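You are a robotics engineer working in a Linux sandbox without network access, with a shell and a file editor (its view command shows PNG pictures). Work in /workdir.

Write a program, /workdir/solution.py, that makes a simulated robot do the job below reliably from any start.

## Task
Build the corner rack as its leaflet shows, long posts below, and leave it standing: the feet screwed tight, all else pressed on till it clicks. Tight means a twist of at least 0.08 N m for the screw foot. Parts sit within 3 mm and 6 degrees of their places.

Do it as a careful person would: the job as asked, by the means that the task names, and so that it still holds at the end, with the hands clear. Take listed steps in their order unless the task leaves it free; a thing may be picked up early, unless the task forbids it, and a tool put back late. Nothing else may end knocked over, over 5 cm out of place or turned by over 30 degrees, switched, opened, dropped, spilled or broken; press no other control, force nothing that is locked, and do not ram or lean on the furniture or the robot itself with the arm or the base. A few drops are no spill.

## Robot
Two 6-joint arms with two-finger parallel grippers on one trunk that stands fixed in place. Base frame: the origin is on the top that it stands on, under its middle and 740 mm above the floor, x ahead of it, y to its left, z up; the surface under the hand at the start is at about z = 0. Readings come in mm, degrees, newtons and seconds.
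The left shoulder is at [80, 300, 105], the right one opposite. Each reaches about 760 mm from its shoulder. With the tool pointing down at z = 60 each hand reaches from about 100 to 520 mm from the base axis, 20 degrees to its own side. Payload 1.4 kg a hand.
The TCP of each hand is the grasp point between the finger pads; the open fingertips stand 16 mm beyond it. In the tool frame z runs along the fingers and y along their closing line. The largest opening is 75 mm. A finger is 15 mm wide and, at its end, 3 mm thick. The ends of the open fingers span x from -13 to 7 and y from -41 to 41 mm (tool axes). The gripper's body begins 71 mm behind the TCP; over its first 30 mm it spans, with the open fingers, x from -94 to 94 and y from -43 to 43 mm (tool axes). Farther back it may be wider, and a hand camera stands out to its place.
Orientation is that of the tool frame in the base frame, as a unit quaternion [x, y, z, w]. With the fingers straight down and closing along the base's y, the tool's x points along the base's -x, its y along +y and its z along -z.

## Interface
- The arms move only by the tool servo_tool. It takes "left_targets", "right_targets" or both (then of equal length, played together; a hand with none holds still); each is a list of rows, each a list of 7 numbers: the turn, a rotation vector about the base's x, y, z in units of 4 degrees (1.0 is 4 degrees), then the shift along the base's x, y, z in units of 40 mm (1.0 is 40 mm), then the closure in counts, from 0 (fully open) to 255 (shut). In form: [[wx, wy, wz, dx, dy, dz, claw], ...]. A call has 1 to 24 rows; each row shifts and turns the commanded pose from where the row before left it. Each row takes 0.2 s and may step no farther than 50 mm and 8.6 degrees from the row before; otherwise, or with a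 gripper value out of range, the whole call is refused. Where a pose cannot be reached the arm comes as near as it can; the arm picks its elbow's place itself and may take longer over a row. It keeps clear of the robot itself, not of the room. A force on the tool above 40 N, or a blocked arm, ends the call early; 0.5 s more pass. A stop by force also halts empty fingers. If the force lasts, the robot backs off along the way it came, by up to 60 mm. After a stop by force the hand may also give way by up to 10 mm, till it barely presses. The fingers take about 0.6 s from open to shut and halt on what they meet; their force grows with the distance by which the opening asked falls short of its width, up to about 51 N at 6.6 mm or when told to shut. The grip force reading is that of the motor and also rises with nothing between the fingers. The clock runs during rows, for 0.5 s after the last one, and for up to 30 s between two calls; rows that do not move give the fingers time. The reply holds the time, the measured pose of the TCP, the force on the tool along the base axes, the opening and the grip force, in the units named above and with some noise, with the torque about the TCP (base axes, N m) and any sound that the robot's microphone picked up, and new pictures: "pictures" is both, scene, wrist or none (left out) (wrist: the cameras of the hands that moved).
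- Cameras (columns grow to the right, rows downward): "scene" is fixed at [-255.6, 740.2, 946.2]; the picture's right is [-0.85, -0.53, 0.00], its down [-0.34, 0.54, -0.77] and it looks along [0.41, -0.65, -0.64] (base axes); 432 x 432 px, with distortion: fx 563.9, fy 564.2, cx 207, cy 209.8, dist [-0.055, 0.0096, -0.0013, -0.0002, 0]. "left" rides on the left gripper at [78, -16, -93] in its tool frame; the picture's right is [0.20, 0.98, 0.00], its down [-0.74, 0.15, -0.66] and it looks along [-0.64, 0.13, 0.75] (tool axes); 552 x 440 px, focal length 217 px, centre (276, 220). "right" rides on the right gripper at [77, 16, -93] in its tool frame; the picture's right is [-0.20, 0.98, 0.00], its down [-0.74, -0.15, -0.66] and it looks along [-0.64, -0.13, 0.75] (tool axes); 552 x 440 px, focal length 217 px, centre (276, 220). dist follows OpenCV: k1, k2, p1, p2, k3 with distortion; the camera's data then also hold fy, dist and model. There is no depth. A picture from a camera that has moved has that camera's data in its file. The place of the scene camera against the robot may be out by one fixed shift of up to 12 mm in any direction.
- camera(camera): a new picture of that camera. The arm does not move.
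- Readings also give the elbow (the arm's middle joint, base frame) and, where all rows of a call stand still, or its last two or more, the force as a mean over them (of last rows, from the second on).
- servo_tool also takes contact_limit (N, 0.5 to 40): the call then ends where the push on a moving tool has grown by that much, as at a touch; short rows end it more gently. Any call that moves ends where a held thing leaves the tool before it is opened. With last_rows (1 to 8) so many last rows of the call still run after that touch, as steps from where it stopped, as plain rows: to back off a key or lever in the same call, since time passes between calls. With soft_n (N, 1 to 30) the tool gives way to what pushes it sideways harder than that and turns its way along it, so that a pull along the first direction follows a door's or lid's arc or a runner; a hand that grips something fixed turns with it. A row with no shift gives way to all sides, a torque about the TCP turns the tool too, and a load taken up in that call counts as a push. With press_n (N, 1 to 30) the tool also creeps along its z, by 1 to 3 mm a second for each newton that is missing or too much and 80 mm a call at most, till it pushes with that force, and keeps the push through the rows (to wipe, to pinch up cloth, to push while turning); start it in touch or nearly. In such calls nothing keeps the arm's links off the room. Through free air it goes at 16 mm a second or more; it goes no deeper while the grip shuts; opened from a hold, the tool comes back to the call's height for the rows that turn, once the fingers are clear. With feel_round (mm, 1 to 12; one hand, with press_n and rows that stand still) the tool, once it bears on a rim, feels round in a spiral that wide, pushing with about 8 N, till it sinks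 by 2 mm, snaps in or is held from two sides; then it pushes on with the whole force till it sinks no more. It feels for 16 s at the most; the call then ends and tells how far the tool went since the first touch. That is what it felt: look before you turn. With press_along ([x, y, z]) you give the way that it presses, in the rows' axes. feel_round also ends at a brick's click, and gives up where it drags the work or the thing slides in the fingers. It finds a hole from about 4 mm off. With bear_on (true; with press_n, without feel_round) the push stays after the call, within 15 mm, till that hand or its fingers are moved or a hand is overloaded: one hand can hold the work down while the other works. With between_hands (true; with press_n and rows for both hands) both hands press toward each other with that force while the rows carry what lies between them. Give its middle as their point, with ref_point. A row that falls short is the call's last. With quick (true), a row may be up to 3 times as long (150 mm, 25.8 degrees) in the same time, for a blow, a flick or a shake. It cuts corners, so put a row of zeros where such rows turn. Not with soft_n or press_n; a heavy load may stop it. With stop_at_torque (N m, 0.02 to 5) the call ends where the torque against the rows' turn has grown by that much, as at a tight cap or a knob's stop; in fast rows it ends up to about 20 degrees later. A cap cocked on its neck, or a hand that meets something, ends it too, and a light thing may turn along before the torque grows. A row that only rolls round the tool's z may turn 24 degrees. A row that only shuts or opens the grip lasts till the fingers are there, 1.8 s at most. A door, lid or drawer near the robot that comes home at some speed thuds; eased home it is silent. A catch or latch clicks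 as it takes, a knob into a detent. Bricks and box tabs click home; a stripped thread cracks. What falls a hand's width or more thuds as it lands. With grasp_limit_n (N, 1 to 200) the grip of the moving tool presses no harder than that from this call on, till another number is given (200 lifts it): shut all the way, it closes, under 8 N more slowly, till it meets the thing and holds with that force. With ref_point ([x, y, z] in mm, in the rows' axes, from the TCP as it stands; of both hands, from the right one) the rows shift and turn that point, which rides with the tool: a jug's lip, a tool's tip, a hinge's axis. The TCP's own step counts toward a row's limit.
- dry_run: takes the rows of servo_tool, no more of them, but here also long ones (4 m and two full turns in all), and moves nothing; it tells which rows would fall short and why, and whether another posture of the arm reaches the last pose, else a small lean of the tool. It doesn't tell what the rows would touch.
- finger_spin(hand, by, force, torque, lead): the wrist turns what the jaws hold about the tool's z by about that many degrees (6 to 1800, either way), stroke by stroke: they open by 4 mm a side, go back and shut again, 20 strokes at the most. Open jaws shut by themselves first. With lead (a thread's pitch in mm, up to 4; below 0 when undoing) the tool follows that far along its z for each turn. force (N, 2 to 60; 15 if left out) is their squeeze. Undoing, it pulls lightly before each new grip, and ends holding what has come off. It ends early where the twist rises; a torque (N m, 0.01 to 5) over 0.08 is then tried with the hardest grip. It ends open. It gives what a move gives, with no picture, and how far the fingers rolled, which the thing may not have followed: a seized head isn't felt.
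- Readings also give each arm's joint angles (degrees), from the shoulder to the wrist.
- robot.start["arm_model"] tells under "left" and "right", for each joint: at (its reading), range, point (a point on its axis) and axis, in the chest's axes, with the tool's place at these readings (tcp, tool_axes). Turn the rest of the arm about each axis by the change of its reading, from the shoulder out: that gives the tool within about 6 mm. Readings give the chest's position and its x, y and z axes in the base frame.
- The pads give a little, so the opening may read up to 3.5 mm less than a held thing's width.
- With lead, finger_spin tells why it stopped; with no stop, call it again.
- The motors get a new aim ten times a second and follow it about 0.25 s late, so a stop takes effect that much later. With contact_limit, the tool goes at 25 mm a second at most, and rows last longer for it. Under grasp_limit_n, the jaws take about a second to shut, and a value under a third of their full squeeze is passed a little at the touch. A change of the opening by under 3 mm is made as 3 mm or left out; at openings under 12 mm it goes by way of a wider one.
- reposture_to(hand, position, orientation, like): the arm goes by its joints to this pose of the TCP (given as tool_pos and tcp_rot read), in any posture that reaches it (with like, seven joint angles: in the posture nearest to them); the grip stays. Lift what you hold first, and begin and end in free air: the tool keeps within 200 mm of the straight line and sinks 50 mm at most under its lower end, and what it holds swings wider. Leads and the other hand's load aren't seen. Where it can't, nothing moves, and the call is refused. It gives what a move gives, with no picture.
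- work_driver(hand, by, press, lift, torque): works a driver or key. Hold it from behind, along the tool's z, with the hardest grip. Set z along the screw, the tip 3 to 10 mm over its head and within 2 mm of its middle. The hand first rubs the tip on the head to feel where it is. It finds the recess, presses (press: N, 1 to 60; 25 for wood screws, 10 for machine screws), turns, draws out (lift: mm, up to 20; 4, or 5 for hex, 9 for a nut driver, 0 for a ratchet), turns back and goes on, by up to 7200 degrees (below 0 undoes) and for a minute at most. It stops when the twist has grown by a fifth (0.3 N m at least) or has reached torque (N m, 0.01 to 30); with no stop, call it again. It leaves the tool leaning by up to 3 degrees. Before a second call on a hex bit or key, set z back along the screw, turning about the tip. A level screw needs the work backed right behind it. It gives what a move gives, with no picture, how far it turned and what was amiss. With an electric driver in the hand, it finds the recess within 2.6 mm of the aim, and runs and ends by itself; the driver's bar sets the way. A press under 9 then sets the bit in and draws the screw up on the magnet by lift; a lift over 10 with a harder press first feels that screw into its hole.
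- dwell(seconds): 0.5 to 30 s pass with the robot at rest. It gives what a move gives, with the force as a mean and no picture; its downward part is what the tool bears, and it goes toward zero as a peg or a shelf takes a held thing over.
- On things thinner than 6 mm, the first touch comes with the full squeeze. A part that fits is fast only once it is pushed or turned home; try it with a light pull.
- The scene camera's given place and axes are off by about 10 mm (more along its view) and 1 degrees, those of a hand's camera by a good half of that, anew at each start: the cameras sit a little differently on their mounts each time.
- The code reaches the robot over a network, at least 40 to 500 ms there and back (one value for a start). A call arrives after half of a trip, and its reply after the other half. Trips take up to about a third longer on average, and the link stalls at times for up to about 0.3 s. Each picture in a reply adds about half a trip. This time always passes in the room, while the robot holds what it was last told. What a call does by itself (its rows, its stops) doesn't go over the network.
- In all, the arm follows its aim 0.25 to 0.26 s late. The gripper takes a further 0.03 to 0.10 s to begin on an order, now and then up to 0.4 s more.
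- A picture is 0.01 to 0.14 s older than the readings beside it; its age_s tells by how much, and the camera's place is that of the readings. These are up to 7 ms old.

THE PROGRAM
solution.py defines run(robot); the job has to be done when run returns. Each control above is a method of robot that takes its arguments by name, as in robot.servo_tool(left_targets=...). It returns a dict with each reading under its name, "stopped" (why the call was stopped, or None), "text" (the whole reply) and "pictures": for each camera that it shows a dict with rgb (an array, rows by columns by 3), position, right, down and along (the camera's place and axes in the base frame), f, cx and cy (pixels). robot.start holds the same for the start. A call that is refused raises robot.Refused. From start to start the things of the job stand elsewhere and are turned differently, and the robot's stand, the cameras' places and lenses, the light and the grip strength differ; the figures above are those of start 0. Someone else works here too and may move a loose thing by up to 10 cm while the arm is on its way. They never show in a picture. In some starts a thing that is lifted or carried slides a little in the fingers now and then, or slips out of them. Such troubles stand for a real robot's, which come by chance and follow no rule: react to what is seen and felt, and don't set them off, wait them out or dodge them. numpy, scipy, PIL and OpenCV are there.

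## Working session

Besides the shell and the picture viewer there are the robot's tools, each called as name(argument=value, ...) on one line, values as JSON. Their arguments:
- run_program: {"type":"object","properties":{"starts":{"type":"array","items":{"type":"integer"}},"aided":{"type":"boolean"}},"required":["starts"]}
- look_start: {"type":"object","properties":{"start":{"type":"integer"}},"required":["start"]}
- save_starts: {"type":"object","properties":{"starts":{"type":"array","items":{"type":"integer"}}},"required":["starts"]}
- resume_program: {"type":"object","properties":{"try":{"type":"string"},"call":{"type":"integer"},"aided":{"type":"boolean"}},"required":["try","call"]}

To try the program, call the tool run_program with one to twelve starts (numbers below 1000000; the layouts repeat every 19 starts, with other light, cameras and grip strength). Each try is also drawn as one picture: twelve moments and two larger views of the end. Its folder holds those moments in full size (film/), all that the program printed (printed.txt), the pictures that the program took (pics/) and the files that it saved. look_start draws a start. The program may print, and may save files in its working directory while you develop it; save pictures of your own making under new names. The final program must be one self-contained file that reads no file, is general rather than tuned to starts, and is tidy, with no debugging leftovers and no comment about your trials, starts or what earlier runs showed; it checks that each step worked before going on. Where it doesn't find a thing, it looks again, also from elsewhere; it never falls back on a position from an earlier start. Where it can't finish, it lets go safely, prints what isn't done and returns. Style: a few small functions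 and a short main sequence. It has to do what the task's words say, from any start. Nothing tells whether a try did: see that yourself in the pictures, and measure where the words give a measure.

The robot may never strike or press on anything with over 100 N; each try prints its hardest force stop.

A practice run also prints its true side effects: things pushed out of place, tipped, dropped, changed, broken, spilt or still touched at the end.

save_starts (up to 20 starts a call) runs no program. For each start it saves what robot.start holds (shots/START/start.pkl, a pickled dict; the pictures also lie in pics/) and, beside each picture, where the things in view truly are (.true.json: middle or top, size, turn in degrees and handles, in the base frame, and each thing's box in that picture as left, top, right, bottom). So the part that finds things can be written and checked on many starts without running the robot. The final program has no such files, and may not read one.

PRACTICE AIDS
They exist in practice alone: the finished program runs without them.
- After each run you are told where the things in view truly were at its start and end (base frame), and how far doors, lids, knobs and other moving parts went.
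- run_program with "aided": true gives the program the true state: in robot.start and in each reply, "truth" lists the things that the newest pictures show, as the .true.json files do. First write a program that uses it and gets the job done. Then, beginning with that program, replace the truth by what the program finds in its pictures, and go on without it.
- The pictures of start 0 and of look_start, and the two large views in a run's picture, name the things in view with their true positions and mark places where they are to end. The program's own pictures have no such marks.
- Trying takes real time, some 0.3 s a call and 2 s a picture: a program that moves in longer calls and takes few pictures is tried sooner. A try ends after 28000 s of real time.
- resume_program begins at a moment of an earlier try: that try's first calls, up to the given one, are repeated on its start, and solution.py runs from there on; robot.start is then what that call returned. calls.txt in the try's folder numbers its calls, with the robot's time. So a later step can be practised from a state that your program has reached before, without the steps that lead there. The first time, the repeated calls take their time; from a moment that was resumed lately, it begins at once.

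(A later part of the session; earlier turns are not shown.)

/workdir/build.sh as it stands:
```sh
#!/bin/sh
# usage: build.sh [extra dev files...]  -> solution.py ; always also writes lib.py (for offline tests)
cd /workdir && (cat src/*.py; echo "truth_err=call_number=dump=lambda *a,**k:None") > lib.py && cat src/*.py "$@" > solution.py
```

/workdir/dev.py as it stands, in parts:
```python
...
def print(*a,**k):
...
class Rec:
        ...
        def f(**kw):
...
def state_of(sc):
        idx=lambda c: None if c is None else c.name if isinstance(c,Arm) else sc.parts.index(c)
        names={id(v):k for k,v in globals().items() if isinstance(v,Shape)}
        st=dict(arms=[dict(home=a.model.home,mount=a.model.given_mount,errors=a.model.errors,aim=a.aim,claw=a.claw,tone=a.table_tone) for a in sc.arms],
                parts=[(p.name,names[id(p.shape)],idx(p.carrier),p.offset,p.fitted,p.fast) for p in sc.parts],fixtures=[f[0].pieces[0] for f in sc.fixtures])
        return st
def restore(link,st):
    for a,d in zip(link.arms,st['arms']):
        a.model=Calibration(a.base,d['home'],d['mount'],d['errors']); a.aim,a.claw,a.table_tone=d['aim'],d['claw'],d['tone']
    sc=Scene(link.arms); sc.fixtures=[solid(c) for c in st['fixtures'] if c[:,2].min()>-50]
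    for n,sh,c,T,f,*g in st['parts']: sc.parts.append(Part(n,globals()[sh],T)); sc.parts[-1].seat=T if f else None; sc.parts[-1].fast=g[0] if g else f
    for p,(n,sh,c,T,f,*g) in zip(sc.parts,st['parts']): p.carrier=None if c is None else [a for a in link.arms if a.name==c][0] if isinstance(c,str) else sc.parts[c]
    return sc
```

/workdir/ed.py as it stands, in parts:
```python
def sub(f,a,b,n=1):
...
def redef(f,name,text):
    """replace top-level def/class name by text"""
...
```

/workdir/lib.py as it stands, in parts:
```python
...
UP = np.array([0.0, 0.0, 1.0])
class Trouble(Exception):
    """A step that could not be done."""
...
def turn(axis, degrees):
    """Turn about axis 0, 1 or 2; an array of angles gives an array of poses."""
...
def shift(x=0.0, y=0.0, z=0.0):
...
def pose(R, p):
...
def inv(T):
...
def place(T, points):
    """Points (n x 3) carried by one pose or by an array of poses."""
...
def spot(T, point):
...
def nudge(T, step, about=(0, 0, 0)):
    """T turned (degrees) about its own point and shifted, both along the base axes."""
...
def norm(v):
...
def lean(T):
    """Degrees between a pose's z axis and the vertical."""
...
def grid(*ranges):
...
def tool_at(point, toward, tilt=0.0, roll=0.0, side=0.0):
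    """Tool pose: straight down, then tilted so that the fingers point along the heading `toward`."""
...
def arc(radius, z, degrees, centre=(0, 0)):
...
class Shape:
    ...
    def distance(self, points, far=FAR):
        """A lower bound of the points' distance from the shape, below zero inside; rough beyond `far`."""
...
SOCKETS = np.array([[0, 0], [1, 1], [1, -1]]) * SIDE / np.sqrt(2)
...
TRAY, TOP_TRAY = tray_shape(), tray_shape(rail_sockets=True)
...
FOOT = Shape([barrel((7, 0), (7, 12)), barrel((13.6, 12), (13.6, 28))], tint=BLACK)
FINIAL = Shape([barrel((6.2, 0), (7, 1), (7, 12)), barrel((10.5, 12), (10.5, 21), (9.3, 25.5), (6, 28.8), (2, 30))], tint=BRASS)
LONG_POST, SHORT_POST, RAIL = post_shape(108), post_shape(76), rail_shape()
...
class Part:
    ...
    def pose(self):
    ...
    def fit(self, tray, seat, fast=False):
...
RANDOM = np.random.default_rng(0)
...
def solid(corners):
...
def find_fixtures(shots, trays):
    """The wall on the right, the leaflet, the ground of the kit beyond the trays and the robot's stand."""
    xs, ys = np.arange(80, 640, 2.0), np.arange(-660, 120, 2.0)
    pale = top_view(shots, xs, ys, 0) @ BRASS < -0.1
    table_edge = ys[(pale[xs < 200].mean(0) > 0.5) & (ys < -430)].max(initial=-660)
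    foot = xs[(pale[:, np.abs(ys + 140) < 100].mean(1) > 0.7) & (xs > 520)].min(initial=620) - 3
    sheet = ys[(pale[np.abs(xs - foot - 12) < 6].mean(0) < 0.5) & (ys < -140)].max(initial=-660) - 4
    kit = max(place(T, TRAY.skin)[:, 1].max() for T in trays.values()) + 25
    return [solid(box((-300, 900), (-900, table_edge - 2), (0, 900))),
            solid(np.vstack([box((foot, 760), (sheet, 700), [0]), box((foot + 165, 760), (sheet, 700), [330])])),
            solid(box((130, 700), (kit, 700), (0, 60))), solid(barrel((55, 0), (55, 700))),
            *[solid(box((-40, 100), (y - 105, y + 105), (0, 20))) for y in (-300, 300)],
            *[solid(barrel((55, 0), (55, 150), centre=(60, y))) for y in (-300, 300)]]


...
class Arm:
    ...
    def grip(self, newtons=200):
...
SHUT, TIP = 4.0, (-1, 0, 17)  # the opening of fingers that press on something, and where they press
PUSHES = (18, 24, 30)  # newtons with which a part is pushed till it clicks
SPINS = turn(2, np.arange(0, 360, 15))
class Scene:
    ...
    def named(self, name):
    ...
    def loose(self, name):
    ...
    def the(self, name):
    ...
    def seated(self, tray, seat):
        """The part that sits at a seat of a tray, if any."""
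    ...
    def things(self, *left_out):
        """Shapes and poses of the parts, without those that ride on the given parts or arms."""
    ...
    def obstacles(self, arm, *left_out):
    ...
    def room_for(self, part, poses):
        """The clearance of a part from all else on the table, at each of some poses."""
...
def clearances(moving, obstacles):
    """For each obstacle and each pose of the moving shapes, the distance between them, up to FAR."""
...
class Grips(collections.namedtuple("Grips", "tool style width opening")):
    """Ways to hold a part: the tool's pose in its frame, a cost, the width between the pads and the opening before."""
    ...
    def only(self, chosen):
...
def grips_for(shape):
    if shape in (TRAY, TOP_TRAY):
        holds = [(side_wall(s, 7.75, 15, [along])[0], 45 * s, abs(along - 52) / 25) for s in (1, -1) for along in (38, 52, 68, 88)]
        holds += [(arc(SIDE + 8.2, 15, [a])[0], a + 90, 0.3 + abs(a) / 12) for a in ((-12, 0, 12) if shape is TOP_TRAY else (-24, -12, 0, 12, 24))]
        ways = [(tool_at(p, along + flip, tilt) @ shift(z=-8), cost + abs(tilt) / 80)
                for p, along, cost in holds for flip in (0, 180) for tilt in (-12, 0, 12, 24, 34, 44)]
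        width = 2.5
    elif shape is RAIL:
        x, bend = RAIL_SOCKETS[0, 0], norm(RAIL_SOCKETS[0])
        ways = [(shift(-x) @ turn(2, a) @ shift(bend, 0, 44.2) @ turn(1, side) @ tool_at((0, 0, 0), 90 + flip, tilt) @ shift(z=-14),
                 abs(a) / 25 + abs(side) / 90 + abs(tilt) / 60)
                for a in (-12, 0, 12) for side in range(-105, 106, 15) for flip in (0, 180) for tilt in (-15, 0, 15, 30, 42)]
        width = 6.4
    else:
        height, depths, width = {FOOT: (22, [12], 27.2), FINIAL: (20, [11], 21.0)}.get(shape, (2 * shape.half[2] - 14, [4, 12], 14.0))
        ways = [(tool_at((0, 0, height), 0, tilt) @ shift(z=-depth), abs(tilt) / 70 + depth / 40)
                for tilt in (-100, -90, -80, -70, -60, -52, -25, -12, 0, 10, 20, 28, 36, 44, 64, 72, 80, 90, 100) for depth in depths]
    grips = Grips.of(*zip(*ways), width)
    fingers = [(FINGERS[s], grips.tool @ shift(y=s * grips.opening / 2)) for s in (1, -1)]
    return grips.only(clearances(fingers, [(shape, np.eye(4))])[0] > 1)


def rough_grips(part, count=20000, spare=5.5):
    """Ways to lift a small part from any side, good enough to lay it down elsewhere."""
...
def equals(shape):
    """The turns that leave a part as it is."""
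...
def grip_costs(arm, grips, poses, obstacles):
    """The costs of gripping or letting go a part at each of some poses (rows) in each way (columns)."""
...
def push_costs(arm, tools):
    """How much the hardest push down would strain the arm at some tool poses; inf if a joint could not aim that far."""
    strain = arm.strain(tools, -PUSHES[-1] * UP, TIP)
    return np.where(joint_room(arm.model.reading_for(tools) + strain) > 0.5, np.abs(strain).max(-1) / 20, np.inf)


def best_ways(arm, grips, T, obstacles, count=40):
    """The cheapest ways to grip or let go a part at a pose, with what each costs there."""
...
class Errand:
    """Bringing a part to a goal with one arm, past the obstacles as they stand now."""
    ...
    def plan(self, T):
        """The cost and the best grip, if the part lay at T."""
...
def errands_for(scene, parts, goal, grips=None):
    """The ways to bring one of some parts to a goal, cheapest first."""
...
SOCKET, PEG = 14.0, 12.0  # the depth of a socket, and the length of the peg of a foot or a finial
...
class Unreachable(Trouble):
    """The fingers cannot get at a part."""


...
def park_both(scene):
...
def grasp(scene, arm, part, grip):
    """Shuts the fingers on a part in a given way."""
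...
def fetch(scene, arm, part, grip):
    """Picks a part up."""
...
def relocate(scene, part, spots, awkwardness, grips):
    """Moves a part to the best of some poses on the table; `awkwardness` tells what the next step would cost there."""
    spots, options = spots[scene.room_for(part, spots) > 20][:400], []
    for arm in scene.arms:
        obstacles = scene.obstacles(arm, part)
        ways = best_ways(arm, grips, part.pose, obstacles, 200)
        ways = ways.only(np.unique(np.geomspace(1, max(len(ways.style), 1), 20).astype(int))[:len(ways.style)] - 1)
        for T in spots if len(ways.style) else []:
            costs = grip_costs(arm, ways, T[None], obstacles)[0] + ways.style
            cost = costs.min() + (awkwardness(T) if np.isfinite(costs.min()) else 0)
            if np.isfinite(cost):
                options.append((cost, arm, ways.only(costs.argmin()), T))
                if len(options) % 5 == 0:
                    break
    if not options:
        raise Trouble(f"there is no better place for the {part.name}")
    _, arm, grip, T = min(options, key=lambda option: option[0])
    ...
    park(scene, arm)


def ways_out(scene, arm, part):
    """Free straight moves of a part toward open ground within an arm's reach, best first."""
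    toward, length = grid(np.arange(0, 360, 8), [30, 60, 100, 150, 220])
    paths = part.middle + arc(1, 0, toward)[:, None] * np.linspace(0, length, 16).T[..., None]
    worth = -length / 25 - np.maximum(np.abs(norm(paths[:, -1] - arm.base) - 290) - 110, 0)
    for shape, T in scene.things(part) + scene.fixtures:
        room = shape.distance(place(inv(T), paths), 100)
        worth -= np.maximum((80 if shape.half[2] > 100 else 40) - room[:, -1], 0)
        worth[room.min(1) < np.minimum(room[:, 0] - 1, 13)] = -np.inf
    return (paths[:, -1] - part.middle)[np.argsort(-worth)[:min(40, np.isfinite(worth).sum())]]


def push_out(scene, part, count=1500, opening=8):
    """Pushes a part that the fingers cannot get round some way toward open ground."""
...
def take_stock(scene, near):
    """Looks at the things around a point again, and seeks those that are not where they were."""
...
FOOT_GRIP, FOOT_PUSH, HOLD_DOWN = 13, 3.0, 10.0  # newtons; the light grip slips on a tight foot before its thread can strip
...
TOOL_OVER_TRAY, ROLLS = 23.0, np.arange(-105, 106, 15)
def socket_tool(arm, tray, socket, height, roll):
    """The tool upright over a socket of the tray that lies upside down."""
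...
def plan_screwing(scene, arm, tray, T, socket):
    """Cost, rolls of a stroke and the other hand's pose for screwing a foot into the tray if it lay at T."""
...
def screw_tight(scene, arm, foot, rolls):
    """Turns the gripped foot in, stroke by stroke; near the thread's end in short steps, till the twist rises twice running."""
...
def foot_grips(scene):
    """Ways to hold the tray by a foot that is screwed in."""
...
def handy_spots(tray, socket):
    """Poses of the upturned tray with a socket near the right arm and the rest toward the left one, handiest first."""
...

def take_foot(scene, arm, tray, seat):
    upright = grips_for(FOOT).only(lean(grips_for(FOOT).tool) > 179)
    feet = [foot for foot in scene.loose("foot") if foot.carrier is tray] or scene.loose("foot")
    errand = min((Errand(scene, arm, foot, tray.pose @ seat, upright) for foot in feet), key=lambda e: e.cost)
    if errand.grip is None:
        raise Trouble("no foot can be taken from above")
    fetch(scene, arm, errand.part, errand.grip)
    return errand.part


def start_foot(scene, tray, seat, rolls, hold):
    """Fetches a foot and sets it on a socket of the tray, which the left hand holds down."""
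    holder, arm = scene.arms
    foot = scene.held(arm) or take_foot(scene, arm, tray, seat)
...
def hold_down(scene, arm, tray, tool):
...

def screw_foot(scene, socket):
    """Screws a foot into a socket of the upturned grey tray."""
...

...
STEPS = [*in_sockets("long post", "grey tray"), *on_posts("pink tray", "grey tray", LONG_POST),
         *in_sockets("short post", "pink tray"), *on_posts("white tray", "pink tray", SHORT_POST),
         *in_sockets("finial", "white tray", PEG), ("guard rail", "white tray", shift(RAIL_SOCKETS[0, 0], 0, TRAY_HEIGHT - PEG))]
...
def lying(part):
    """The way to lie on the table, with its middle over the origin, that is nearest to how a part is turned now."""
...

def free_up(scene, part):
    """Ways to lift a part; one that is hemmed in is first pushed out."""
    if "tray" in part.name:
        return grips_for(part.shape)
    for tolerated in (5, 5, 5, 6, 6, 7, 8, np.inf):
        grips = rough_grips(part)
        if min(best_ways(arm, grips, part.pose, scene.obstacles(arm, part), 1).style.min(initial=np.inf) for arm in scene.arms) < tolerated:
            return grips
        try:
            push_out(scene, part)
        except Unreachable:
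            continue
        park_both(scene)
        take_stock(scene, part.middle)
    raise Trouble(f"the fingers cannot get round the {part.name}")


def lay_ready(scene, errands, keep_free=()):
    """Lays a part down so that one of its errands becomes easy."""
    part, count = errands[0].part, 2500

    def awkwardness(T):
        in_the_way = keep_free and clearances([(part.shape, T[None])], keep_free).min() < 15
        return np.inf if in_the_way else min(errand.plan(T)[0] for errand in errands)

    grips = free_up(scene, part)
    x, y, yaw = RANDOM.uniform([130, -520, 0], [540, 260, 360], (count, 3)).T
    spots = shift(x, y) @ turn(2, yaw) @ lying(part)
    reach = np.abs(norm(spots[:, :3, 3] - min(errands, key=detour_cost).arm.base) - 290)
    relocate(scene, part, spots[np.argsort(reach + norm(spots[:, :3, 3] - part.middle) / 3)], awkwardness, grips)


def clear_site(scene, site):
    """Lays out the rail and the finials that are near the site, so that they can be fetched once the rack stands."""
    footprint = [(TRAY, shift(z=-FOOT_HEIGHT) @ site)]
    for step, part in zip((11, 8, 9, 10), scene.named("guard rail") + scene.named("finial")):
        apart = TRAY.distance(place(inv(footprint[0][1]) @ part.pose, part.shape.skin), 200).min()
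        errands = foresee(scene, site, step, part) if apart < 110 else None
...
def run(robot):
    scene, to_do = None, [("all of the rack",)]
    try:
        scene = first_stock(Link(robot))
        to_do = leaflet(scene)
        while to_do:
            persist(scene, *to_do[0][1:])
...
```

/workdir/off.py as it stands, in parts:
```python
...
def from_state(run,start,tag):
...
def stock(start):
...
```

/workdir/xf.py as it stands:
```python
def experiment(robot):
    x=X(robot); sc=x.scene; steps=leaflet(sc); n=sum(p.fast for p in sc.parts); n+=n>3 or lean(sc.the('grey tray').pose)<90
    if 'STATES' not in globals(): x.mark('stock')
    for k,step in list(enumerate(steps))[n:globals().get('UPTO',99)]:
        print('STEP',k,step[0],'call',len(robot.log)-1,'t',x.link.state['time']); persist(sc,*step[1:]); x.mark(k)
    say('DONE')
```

View /workdir/m.png

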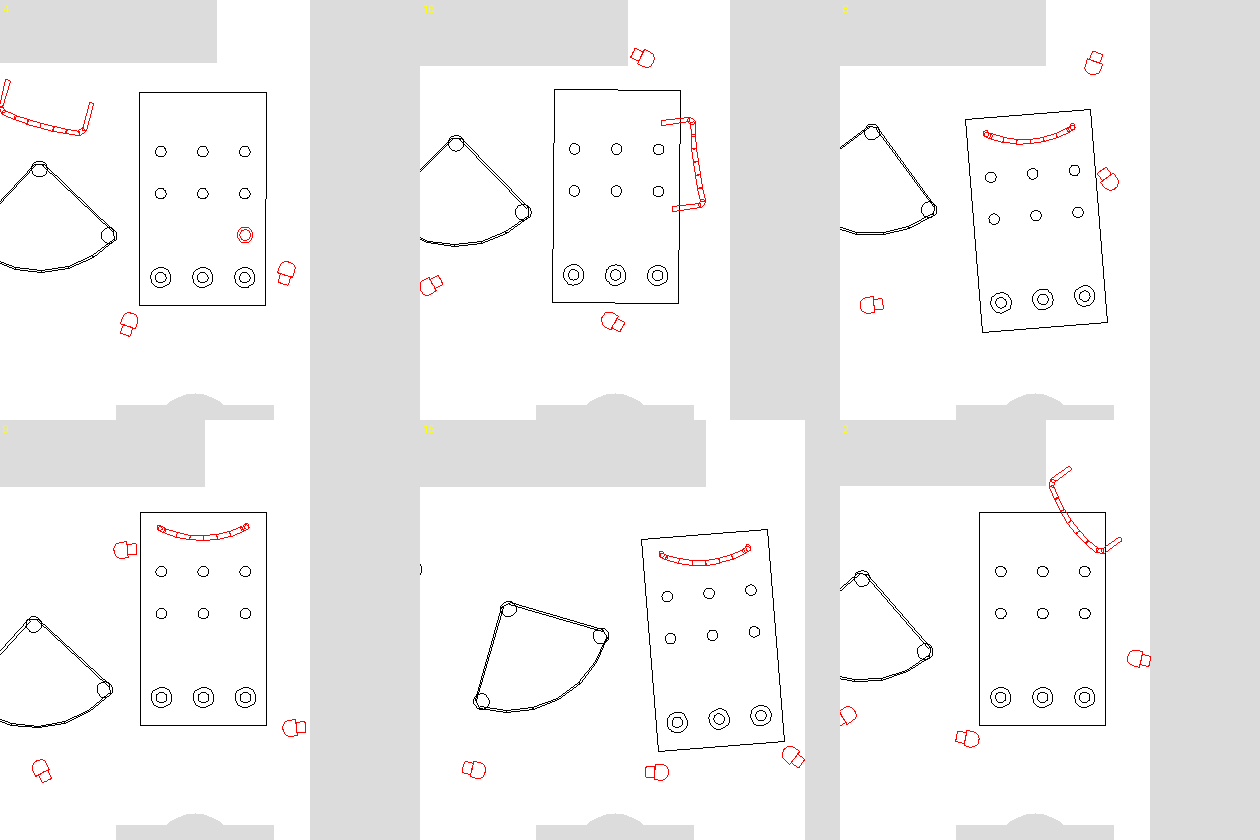

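```bash
cd /workdir && python3 - <<'E'
from ed import *
sub('g','PUSHES = (18, 24, 30)','PUSHES = (18, 23, 30)')
sub('g','''How much the hardest push down would''','''How much a firm push down would''')
sub('g','-PUSHES[-1] * UP','-PUSHES[1] * UP')
E
./build.sh dev.py state.py xf.py; cat > /tmp/a.py <<'E'
import sys; sys.path.insert(0,'/workdir')
from off import *
import lib
def built(sc,x,y,yaw,n):
    site=shift(x,y,16)@turn(2,yaw)@shift(-SOCKETS[:,0].mean()); tray=sc.the('grey tray'); tray.pose=site
    for socket,foot in zip(SOCKETS,sc.named('foot')): foot.fit(tray,shift(*socket,12)@turn(0,180),True)
    for name,tn,seat in STEPS[:n]: sc.loose(name)[0].fit(sc.the(tn),seat)
if __name__=='__main__':
  sc,L,R=stock(4); built(sc,280,-80,75,8); f=sc.named('finial')[1]
  for k in (8,9,10):
    e=Errand(sc,R,f,sc.the('white tray').pose@STEPS[k][2]); print(k,e.cost,np.unique((180-lean(e.grips.tool)).round()))
  g=best_ways(R,grips_for(FINIAL),f.pose,sc.obstacles(R,f)); print(180-lean(g.tool),g.style)
  g=rough_grips(f); print(len(g.style),best_ways(R,g,f.pose,sc.obstacles(R,f)).style[:5])
  sc,L,R=stock(16); built(sc,360,-120,45,11); r=sc.the('guard rail'); print(r.pose[2,:3])
  es=errands_for(sc,[r],sc.the('white tray').pose@STEPS[11][2])
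  g=best_ways(R,rough_grips(r),r.pose,sc.obstacles(R,r),200); print(len(g.style),g.style[::10],(180-lean(r.pose@g.tool))[::10],(180-lean(lying(r)@g.tool))[::10])
  x,y,yaw=RANDOM.uniform([130,-520,0],[540,260,360],(2500,3)).T
  spots=shift(x,y)@turn(2,yaw)@lying(r); spots=spots[sc.room_for(r,spots)>20][:150]
  c=grip_costs(R,g.only(np.arange(0,len(g.style),10)),spots,sc.obstacles(R,r)); print(np.isfinite(c).sum(0))
  a=np.array([[e.plan(T)[0] for e in es] for T in spots]); print([e.arm.name for e in es],np.isfinite(a).sum(0),(np.isfinite(a).any(1)&np.isfinite(c).any(1)).sum())
E
python3 /tmp/a.py
```

```text
8 inf [36. 44. 64. 72. 80. 90.]
9 inf [28. 36. 44. 64. 72. 80.]
10 inf [36. 44. 64. 72. 80.]
[ 0. 10. 12. 20.] [1.7 2.3 2.9 3.1]
10949 []
[-1.   0.  -0.3]
14 [2.5 3.7] [38.1 21.1] [72.9 56.6]
[0 0]
['right', 'left'] [63  0] 0
```

```bash
cd /workdir && python3 - <<'E'
from ed import *
sub('g','''        ways = [(tool_at((0, 0, height), 0, tilt) @ shift(z=-depth), abs(tilt) / 70 + depth / 40)
''','''        ways = [(tool_at((0, 0, height + 3 * abs(np.sin(np.radians(2 * tilt)))), 0, tilt) @ shift(z=-depth), abs(tilt) / 70 + depth / 40)
''')
redef('k','lying','''
def lying(part, share=1.0):
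    """A part laid on the table the nearest way, with its middle over the origin; or tipped only a share of that way."""
    poses = turn(1, {TRAY: 0, TOP_TRAY: 0, RAIL: 72}.get(part.shape, 90)) @ turn(2, np.arange(0, 360, 2) * (len(equals(part.shape)) > 1))
    T = poses[np.argmax(poses[:, 2, :3] @ part.pose[2, :3])]
    rest = Rotation.align_vectors([T[2, :3]], [part.pose[2, :3]])[0].as_rotvec() * (1 - share)
    T = T @ pose(Rotation.from_rotvec(rest).as_matrix(), (0, 0, 0)) @ shift(*-part.shape.middle)
    return shift(z=-place(T, np.vstack(part.shape.pieces))[:, 2].min()) @ T
''')
redef('k','lay_ready','''
def lay_ready(scene, errands, keep_free=()):
    """Lays a part down so that one of its errands becomes easy; where the hand cannot tip it all the way, it topples the rest."""
    part, count = errands[0].part, 2500

    def awkwardness(T):
        T = T @ inv(lying(part, share)) @ lying(part)
        in_the_way = keep_free and clearances([(part.shape, T[None])], keep_free).min() < 15
        return np.inf if in_the_way else min(errand.plan(T)[0] for errand in errands)

    grips = free_up(scene, part)
    x, y, yaw = RANDOM.uniform([130, -520, 0], [540, 260, 360], (count, 3)).T
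    spots = shift(x, y) @ turn(2, yaw)
    reach = np.abs(norm(spots[:, :3, 3] - min(errands, key=detour_cost).arm.base) - 290)
    spots = spots[np.argsort(reach + norm(spots[:, :3, 3] - part.middle) / 3)]
    for share in (1, 0.75, 0.55, 0.2):
        with contextlib.suppress(Unreachable):
            return relocate(scene, part, spots @ lying(part, share), awkwardness, grips)
    raise Trouble(f"there is no better place for the {part.name}")
''')
sub('k','''    if "tray" in part.name:
        return grips_for(part.shape)
''','''    if "tray" in part.name or not 30 < lean(part.pose) < 150:
        return grips_for(part.shape)
''')
sub('h_sk','''        raise Trouble(f"there is no better place for the {part.name}")''','''        raise Unreachable(f"there is no better place for the {part.name}")''')
sub('h_sk','''    spots, options = spots[scene.room_for(part, spots) > 20][:400], []
''','''    grips = grips.only(lean(spots[0] @ grips.tool) > 130)
    spots, options = spots[scene.room_for(part, spots) > 20][:400], []
''')
sub('h_sk','"""The fingers cannot get at a part."""','"""The hands find no way to move a part."""')
E
./build.sh dev.py state.py xf.py; cat > /tmp/b.py <<'E'
import sys; sys.path.insert(0,'/workdir')
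from off import *
from top import top
sc,(L,R),log=from_state(32,28,'13'); f=sc.loose('finial')[0]; print(f.middle,f.pose[:3,2],sc.fixtures[0][0].pieces[0][:,1].max())
g=best_ways(R,rough_grips(f),f.pose,sc.obstacles(R,f)); print(g.style[:5]); print(ways_out(sc,R,f)[:40:4])
E
python3 /tmp/b.py; python3 v.py 32 28 14 14 | head -12; export OMP_NUM_THREADS=1 OPENBLAS_NUM_THREADS=1; (python3 t.py 4 > /tmp/t0.txt 2>&1 &  python3 t.py 16 > /tmp/t1.txt 2>&1; wait); cat /tmp/t0.txt /tmp/t1.txt | grep -v "post\|tray\|handover" | cut -c1-150 | sed 's/np.float64//g'
```

```text
[ 230.4 -434.3   10.5] [-0.1  1.   0. ] -454.0
[]
[[-22.5  55.6   0. ]
 [-37.5  92.7   0. ]
 [-53.   28.2   0. ]
 [-26.5  14.1   0. ]
 [-29.3   6.2   0. ]
 [ 23.   19.3   0. ]
 [ 29.7   4.2   0. ]
 [ 54.8  24.4   0. ]
 [-29.9  -2.1   0. ]
 [ 29.7  -4.2   0. ]]
STEP 14 finial call 1273 t 2400.9
 push out finial [230.4 -434.3 10.5] [-26.5 14.1 0. ] 11.923704545415905
 measure finial q0.72 h53 [0.2 -0.1 -0.2 0.9 -0.5 -0.1] err 1,-3,-1
 stock guard rail q0.53 h203 [-1.3 0.1 -2.1 2.4 1.7 0.1]
 seek: lost [] 9
 push out finial [187.2 -431.4 10.5] [30. 0. 0.] 13.054440826951495
 seek: lost [] 9
 push out finial [213.3 -430.4 10.5] [-29.3 6.2 0. ] 10.572708679665329
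 measure finial q0.81 h58 [0.7 0.1 1.1 -0.5 -0.1 -0. ] err -0,-3,-1
 seek: lost [] 9
the fingers cannot get round the finial; trying again
 seek: lost [] 6
== START 4 rail [493.3 -99.7   4. ]
   site 280 -80 75 7.0 35.4 [(inf, 9.9), (2.2, inf), (2.5, 30.4), (inf, 11.0), (3.5, 33.1), (inf, 11.1)]
   relocate guard rail right [493.3 -99.7   4. ] [ 177.2 -355.6    3.8] [10.7]
   relocate finial right [ 207.8 -211.6   10.5] [144.3  -2.7  10.5] [15.1 12.8 14.6 15.7 14.5 12.9 12.3 11.7 12.5 17. ]
== finial right [ 326.7 -366.7   24.2] 3.8 tilt 36
   push out finial [ 276.  -421.5   10.5] [-29.9   2.1   0. ] 8.71381174884891
   push out finial [ 246.1 -419.4   10.5] [28.8 -8.3  0. ] 18.101417228157107
   push out finial [ 274.9 -427.7   10.5] [-29.9   2.1   0. ] 8.038504815314031
   push out finial [ 245.  -425.6   10.5] [28.8  8.3  0. ] 17.811484220303445
   push out finial [ 273.8 -417.3   10.5] [29.7  4.2  0. ] 14.46453634520946
   push out finial [ 303.5 -413.1   10.5] [-29.9   2.1   0. ] 15.549605250406637
   push out finial [ 273.6 -411.    10.5] [30.  0.  0.] 20.7177535286361
   push out finial [ 303.6 -411.    10.5] [-29.9   2.1   0. ] 19.35923326090857
   FAIL the fingers cannot get round the finial
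== START 16 rail [ 421.5 -390.4   15.9]
   site 360 -120 45 9.0 31.2 [(inf, 10.3), (2.0, inf), (1.7, 30.5), (4.9, 11.1), (inf, 11.0), (inf, 11.3)]
== finial right [259.8 -54.2  10.5] 5.1 tilt 64
   relocate finial right [ 210.7 -296.6   10.5] [216.6 -51.9  10.5] [15.3 17.4 15.  14.9 15.1 14.7 13.9 12.1 13.2 14.6]
== finial right [216.6 -51.9  10.5] 4.5 tilt 80
   relocate finial right [ 563.  -337.4   10.5] [216.3 -61.1  10.5] [10.8 10.9 12.1 10.9 17.5]
== finial right [216.3 -61.1  10.5] 4.7 tilt 72
   relocate guard rail right [ 421.5 -390.4   15.9] [164.5  16.3   6.8] [15.1 10.8 11.1 12.5 10.6]
   relocate guard rail right [164.5  16.3   6.8] [220.7 -60.5   3.8] [ 7.9  7.3  9.2  7.9  7.7  9.3  7.8  7.8 11.8  6.9]
== guard rail right [220.7 -60.5   3.8] 5.3 tilt 61
   OK 33 47 s
```

```bash
cd /workdir && cat > /tmp/b.py <<'E'
import sys; sys.path.insert(0,'/workdir')
from off import *
sc,(L,R),log=from_state(32,28,'13'); f=sc.loose('finial')[0]
sc.the('guard rail').lost=True
for x in map(int,sys.argv[1:]):
    row=''
    for d in (16,24,32,42):
        for h in (0,45,90,135,180,225,270,315):
            f.pose=shift(x,-454+d)@turn(2,h)@turn(1,90); f.pose=shift(x,-454+d,10.5)@turn(2,h)@turn(1,90)@shift(z=-15)
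            g=best_ways(R,rough_grips(f,8000),f.pose,sc.obstacles(R,f),1); c=g.style.min(initial=np.inf)
            row+='.' if c==np.inf else str(min(9,int(c)))
        row+=' '
    print(x,row,flush=True)
E
export OMP_NUM_THREADS=1 OPENBLAS_NUM_THREADS=1; time (python3 /tmp/b.py 160 190 210 235 270 > /tmp/t0.txt 2>&1 &  python3 /tmp/b.py 330 400 480 530 560 590 > /tmp/t1.txt 2>&1; wait); cat /tmp/t0.txt /tmp/t1.txt
```

```text
160 ........ 56.55557 44644455 33434443 
190 .6...... 74756676 54545454 33433333 
210 .7...... 75..75.. 54645455 44434443 
235 ....8... 7...79.. 7.9.7... 7.6.6.87 
270 7....... 6...6... 6...7... ........ 
330 8...7... 6...6... 6...6... ........ 
400 7...8... 6...6... 6...6... ........ 
480 ....8... 6...6... 8...7... ...8.... 
530 ........ 78..67.. 59..68.. 46456456 
560 ........ 5...5... 56..45.. 44353444 
590 ........ ....6... 46..7... 443.4455 
real	1m48.536s
user	2m41.147s
sys	0m13.529s
```

```bash
cd /workdir && python3 - <<'E'
from ed import *
sub('d','(-900, table_edge - 2)','(-900, table_edge - 5)')
sub('k','{TRAY: 0, TOP_TRAY: 0, RAIL: 72}','{TRAY: 0, TOP_TRAY: 0, FOOT: 0, RAIL: 72}')
sub('k','"""A part laid on the table the nearest way,','"""A part set on the table the nearest useful way,')
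redef('k','free_up','''
def free_up(scene, part):
    """Ways to lift a part; one that is hemmed in is first pushed out. After a setback the fingers want more room."""
    if "tray" in part.name or lean(equals(part.shape) @ part.pose if False else part.pose @ equals(part.shape)).min() < 30:
        grips = grips_for(part.shape)
        return Grips(np.vstack(equals(part.shape)[:, None] @ grips.tool), *np.tile(grips[1:], len(equals(part.shape))))
    for pushes in range(9):
        grips = rough_grips(part)
        cost = min(best_ways(arm, grips, part.pose, scene.obstacles(arm, part), 1).style.min(initial=np.inf) for arm in scene.arms)
        if cost < (6 if pushes < scene.setbacks % 2 else np.inf):
            return grips
        with contextlib.suppress(Unreachable):
            push_out(scene, part)
            park_both(scene)
            take_stock(scene, part.middle)
    raise Trouble(f"the fingers cannot get round the {part.name}")
''')
sub('k','lean(equals(part.shape) @ part.pose if False else part.pose @ equals(part.shape))','lean(part.pose @ equals(part.shape))')
redef('h_sk','ways_out','''
def ways_out(scene, arm, part):
    """Free straight moves of a part toward open ground within an arm's reach, best first."""
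    toward, length = grid(np.arange(0, 360, 8), [25, 45, 70, 100, 150, 220])
    paths = part.middle + arc(1, 0, toward)[:, None] * np.linspace(0, length, 16).T[..., None]
    worth = RANDOM.uniform(0, 1 + scene.setbacks, len(length)) - length / 12 - np.maximum(np.abs(norm(paths[:, -1] - arm.base) - 340) - 170, 0)
    for shape, T in scene.things(part) + scene.fixtures:
        room = shape.distance(place(inv(T), paths), 100)
        worth -= np.maximum(35 - room[:, -1], 0) + np.maximum(80 - room[:, -1], 0) / 2 * (shape.half[2] > 100)
        worth[room.min(1) < np.minimum(room[:, 0] - 1, 13)] = -np.inf
    return (paths[:, -1] - part.middle)[np.argsort(-worth)[:min(40, np.isfinite(worth).sum())]]
''')
redef('i','take_foot','''
def take_foot(scene, arm, tray, seat):
    """Picks up a foot by its head, from straight above; one that has fallen over is first stood on its peg."""
    upright = grips_for(FOOT).only(lean(grips_for(FOOT).tool) > 179)
    for _ in range(4):
        feet = [foot for foot in scene.loose("foot") if foot.carrier is tray] or scene.loose("foot")
        errand = min((Errand(scene, arm, foot, tray.pose @ seat, upright) for foot in feet), key=lambda e: e.cost)
        if errand.grip is not None:
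            fetch(scene, arm, errand.part, errand.grip)
            return errand.part
        lay_ready(scene, [errand], [(TRAY, tray.pose)])
    raise Trouble("no foot can be taken from above")
''')
redef('i','screw_foot','''
def next_socket(scene, tray):
    """The seat to be done next, with its plan: one whose foot is started, or else the handiest empty one."""
    seats = shift(*SOCKETS.T, PEG) @ turn(0, 180)
    feet = [scene.seated(tray, seat) for seat in seats]
    seats = seats[[bool(foot and not foot.fast) for foot in feet]] if any(foot and not foot.fast for foot in feet) else seats[[not foot for foot in feet]]
    return min(((seat, *plan_screwing(scene, scene.arms[1], tray, tray.pose, seat[:2, 3])) for seat in seats), key=lambda plan: plan[1])


def screw_foot(scene):
    """Screws a foot into a socket of the upturned grey tray."""
    tray, (holder, arm) = scene.the("grey tray"), scene.arms
    seat, cost, rolls, hold = next_socket(scene, tray)
    foot, socket = scene.seated(tray, seat), seat[:2, 3]
    if cost > 9 and any(part.fast for part in scene.parts):
        relocate(scene, tray, handy_spots(tray, socket), lambda T: plan_screwing(scene, arm, tray, T, socket)[0], foot_grips(scene))
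        cost, rolls, hold = plan_screwing(scene, arm, tray, tray.pose, socket)
    if hold is None:
        raise Trouble("the hands cannot get at a socket of the grey tray")
    if foot is None:
        foot = start_foot(scene, tray, seat, rolls, hold)
    else:
        hold_down(scene, holder, tray, hold)
        tool = socket_tool(arm, tray.pose, socket, TOOL_OVER_TRAY + 4, rolls[0])
        grasp(scene, arm, tray, foot.grip._replace(tool=inv(tray.pose) @ tool))
        arm.grip(FOOT_GRIP)
    screw_tight(scene, arm, foot, rolls)
    foot.fit(tray, foot.seat, fast=True)
''')
sub('i','''    feet = [scene.seated(tray, seat) for seat in seats]
    seats = seats[[bool(foot and not foot.fast) for foot in feet]] if any(foot and not foot.fast for foot in feet) else seats[[not foot for foot in feet]]
''','''    seats = [foot.seat for foot in scene.named("foot") if foot.fitted and not foot.fast] or [s for s in seats if not scene.seated(tray, s)]
''')
redef('l','leaflet','''
def leaflet():
    """The steps of the job in their order, each with its name."""
    return [("foot", screw_foot)] * 3 + [("turning the grey tray over", stand_up)] + [(step[0], press_on, *step) for step in STEPS]
''')
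sub('l','''    scene, to_do = None, [("all of the rack",)]
''','''    scene, to_do = None, leaflet()
''')
sub('l','''        to_do = leaflet(scene)
''','')
sub('xf.py','leaflet(sc)','leaflet()')
sub('dev.py',"sc.fixtures=[solid(c) for c in st['fixtures'] if c[:,2].min()>-50]","sc.fixtures=[solid(c) for c in st['fixtures'] if c[:,2].min()>-50]\n    if not st.get('v'): sc.fixtures[0]=solid(st['fixtures'][0]-[0,3,0])")
sub('dev.py',"st=dict(arms=","st=dict(v=1,arms=")
E
./build.sh dev.py xf.py; cat > /tmp/b.py <<'E'
import sys; sys.path.insert(0,'/workdir')
from off import *
for st in map(int,sys.argv[1:]):
    sc,L,R=stock(st); tray=sc.the('grey tray'); T0=tray.pose; out=[]; t=time.time()
    out.append(next_socket(sc,tray)[1])
    for k in range(400):
        a=RANDOM.uniform(0,360); r=RANDOM.uniform(50,100); T=nudge(T0,np.r_[0,0,RANDOM.uniform(-20,20),r*np.cos(a),r*np.sin(a),0],TRAY.middle)
        if sc.room_for(tray,T[None])[0]>3:
            tray.pose=T; out.append(next_socket(sc,tray)[1])
            if out[-1]==np.inf: print('   ',tray.middle)
        if len(out)>4: break
    print(st,spot(T0,TRAY.middle),np.array(out),round(time.time()-t),flush=True)
E
export OMP_NUM_THREADS=1 OPENBLAS_NUM_THREADS=1; time (python3 /tmp/b.py 0 2 4 6 8 10 12 14 16 18 > /tmp/t0.txt 2>&1 &  python3 /tmp/b.py 1 3 5 7 9 11 13 15 17 > /tmp/t1.txt 2>&1; wait); cat /tmp/t0.txt /tmp/t1.txt
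```

```text
0 [ 407.  -134.5   15. ] [4.4 4.6 4.4 4.4 5.3] 32
2 [364.9 -64.8  15. ] [4.3 4.3 4.5 4.3 4.3] 36
4 [350.8 -94.1  15. ] [4.3 4.3 4.5 4.3 4.3] 36
6 [325.9 -81.6  15. ] [4.3 4.3 4.3 4.3 4.3] 38
8 [401.1 -73.2  15. ] [5.2 4.4 4.4 4.3 8.5] 22
10 [349.2 -62.6  15. ] [4.3 4.3 4.3 5.2 4.4] 28
12 [373.  -60.8  15. ] [5.5 4.4 4.9 8.2 5.3] 15
14 [ 338.8 -160.4   15. ] [4.5 4.3 4.3 4.3 4.4] 31
16 [385.2 -87.3  15. ] [5.9 7.2 5.  8.1 4.4] 14
18 [379.5 -83.7  15. ] [5.5 4.3 4.6 4.3 4.3] 25
1 [ 313.7 -177.9   15. ] [4.3 6.7 6.8 4.3 4.3] 46
3 [ 297.7 -190.1   15. ] [4.3 4.3 4.3 4.3 6.8] 49
5 [ 389.4 -182.9   15. ] [5.4 4.3 4.9 5.2 4.3] 24
7 [ 341.1 -205.7   15. ] [4.3 4.4 4.3 5.2 4.3] 31
9 [303.5 -87.8  15. ] [4.3 4.3 4.4 4.6 6.6] 33
11 [377.7 -68.5  15. ] [4.2 5.6 9.7 4.3 6. ] 16
13 [392.8 -84.4  15. ] [5.6 4.3 4.4 6.6 4.4] 23
15 [ 332.1 -188.6   15. ] [6.  4.7 4.4 4.5 4.7] 27
17 [ 374.  -181.4   15. ] [5.6 4.3 5.2 4.3 4.4] 29
real	4m39.478s
user	8m58.913s
sys	0m14.460s
```

```bash
cd /workdir && ./build.sh dev.py xf.py && python3 -m py_compile solution.py && tail -8 solution.py
```

```text
    for p,(n,sh,c,T,f,*g) in zip(sc.parts,st['parts']): p.carrier=None if c is None else [a for a in link.arms if a.name==c][0] if isinstance(c,str) else sc.parts[c]
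    return sc
def experiment(robot):
    x=X(robot); sc=x.scene; steps=leaflet(); n=sum(p.fast for p in sc.parts); n+=n>3 or lean(sc.the('grey tray').pose)<90
    if 'STATES' not in globals(): x.mark('stock')
    for k,step in list(enumerate(steps))[n:globals().get('UPTO',99)]:
        print('STEP',k,step[0],'call',len(robot.log)-1,'t',x.link.state['time']); persist(sc,*step[1:]); x.mark(k)
    say('DONE')
```

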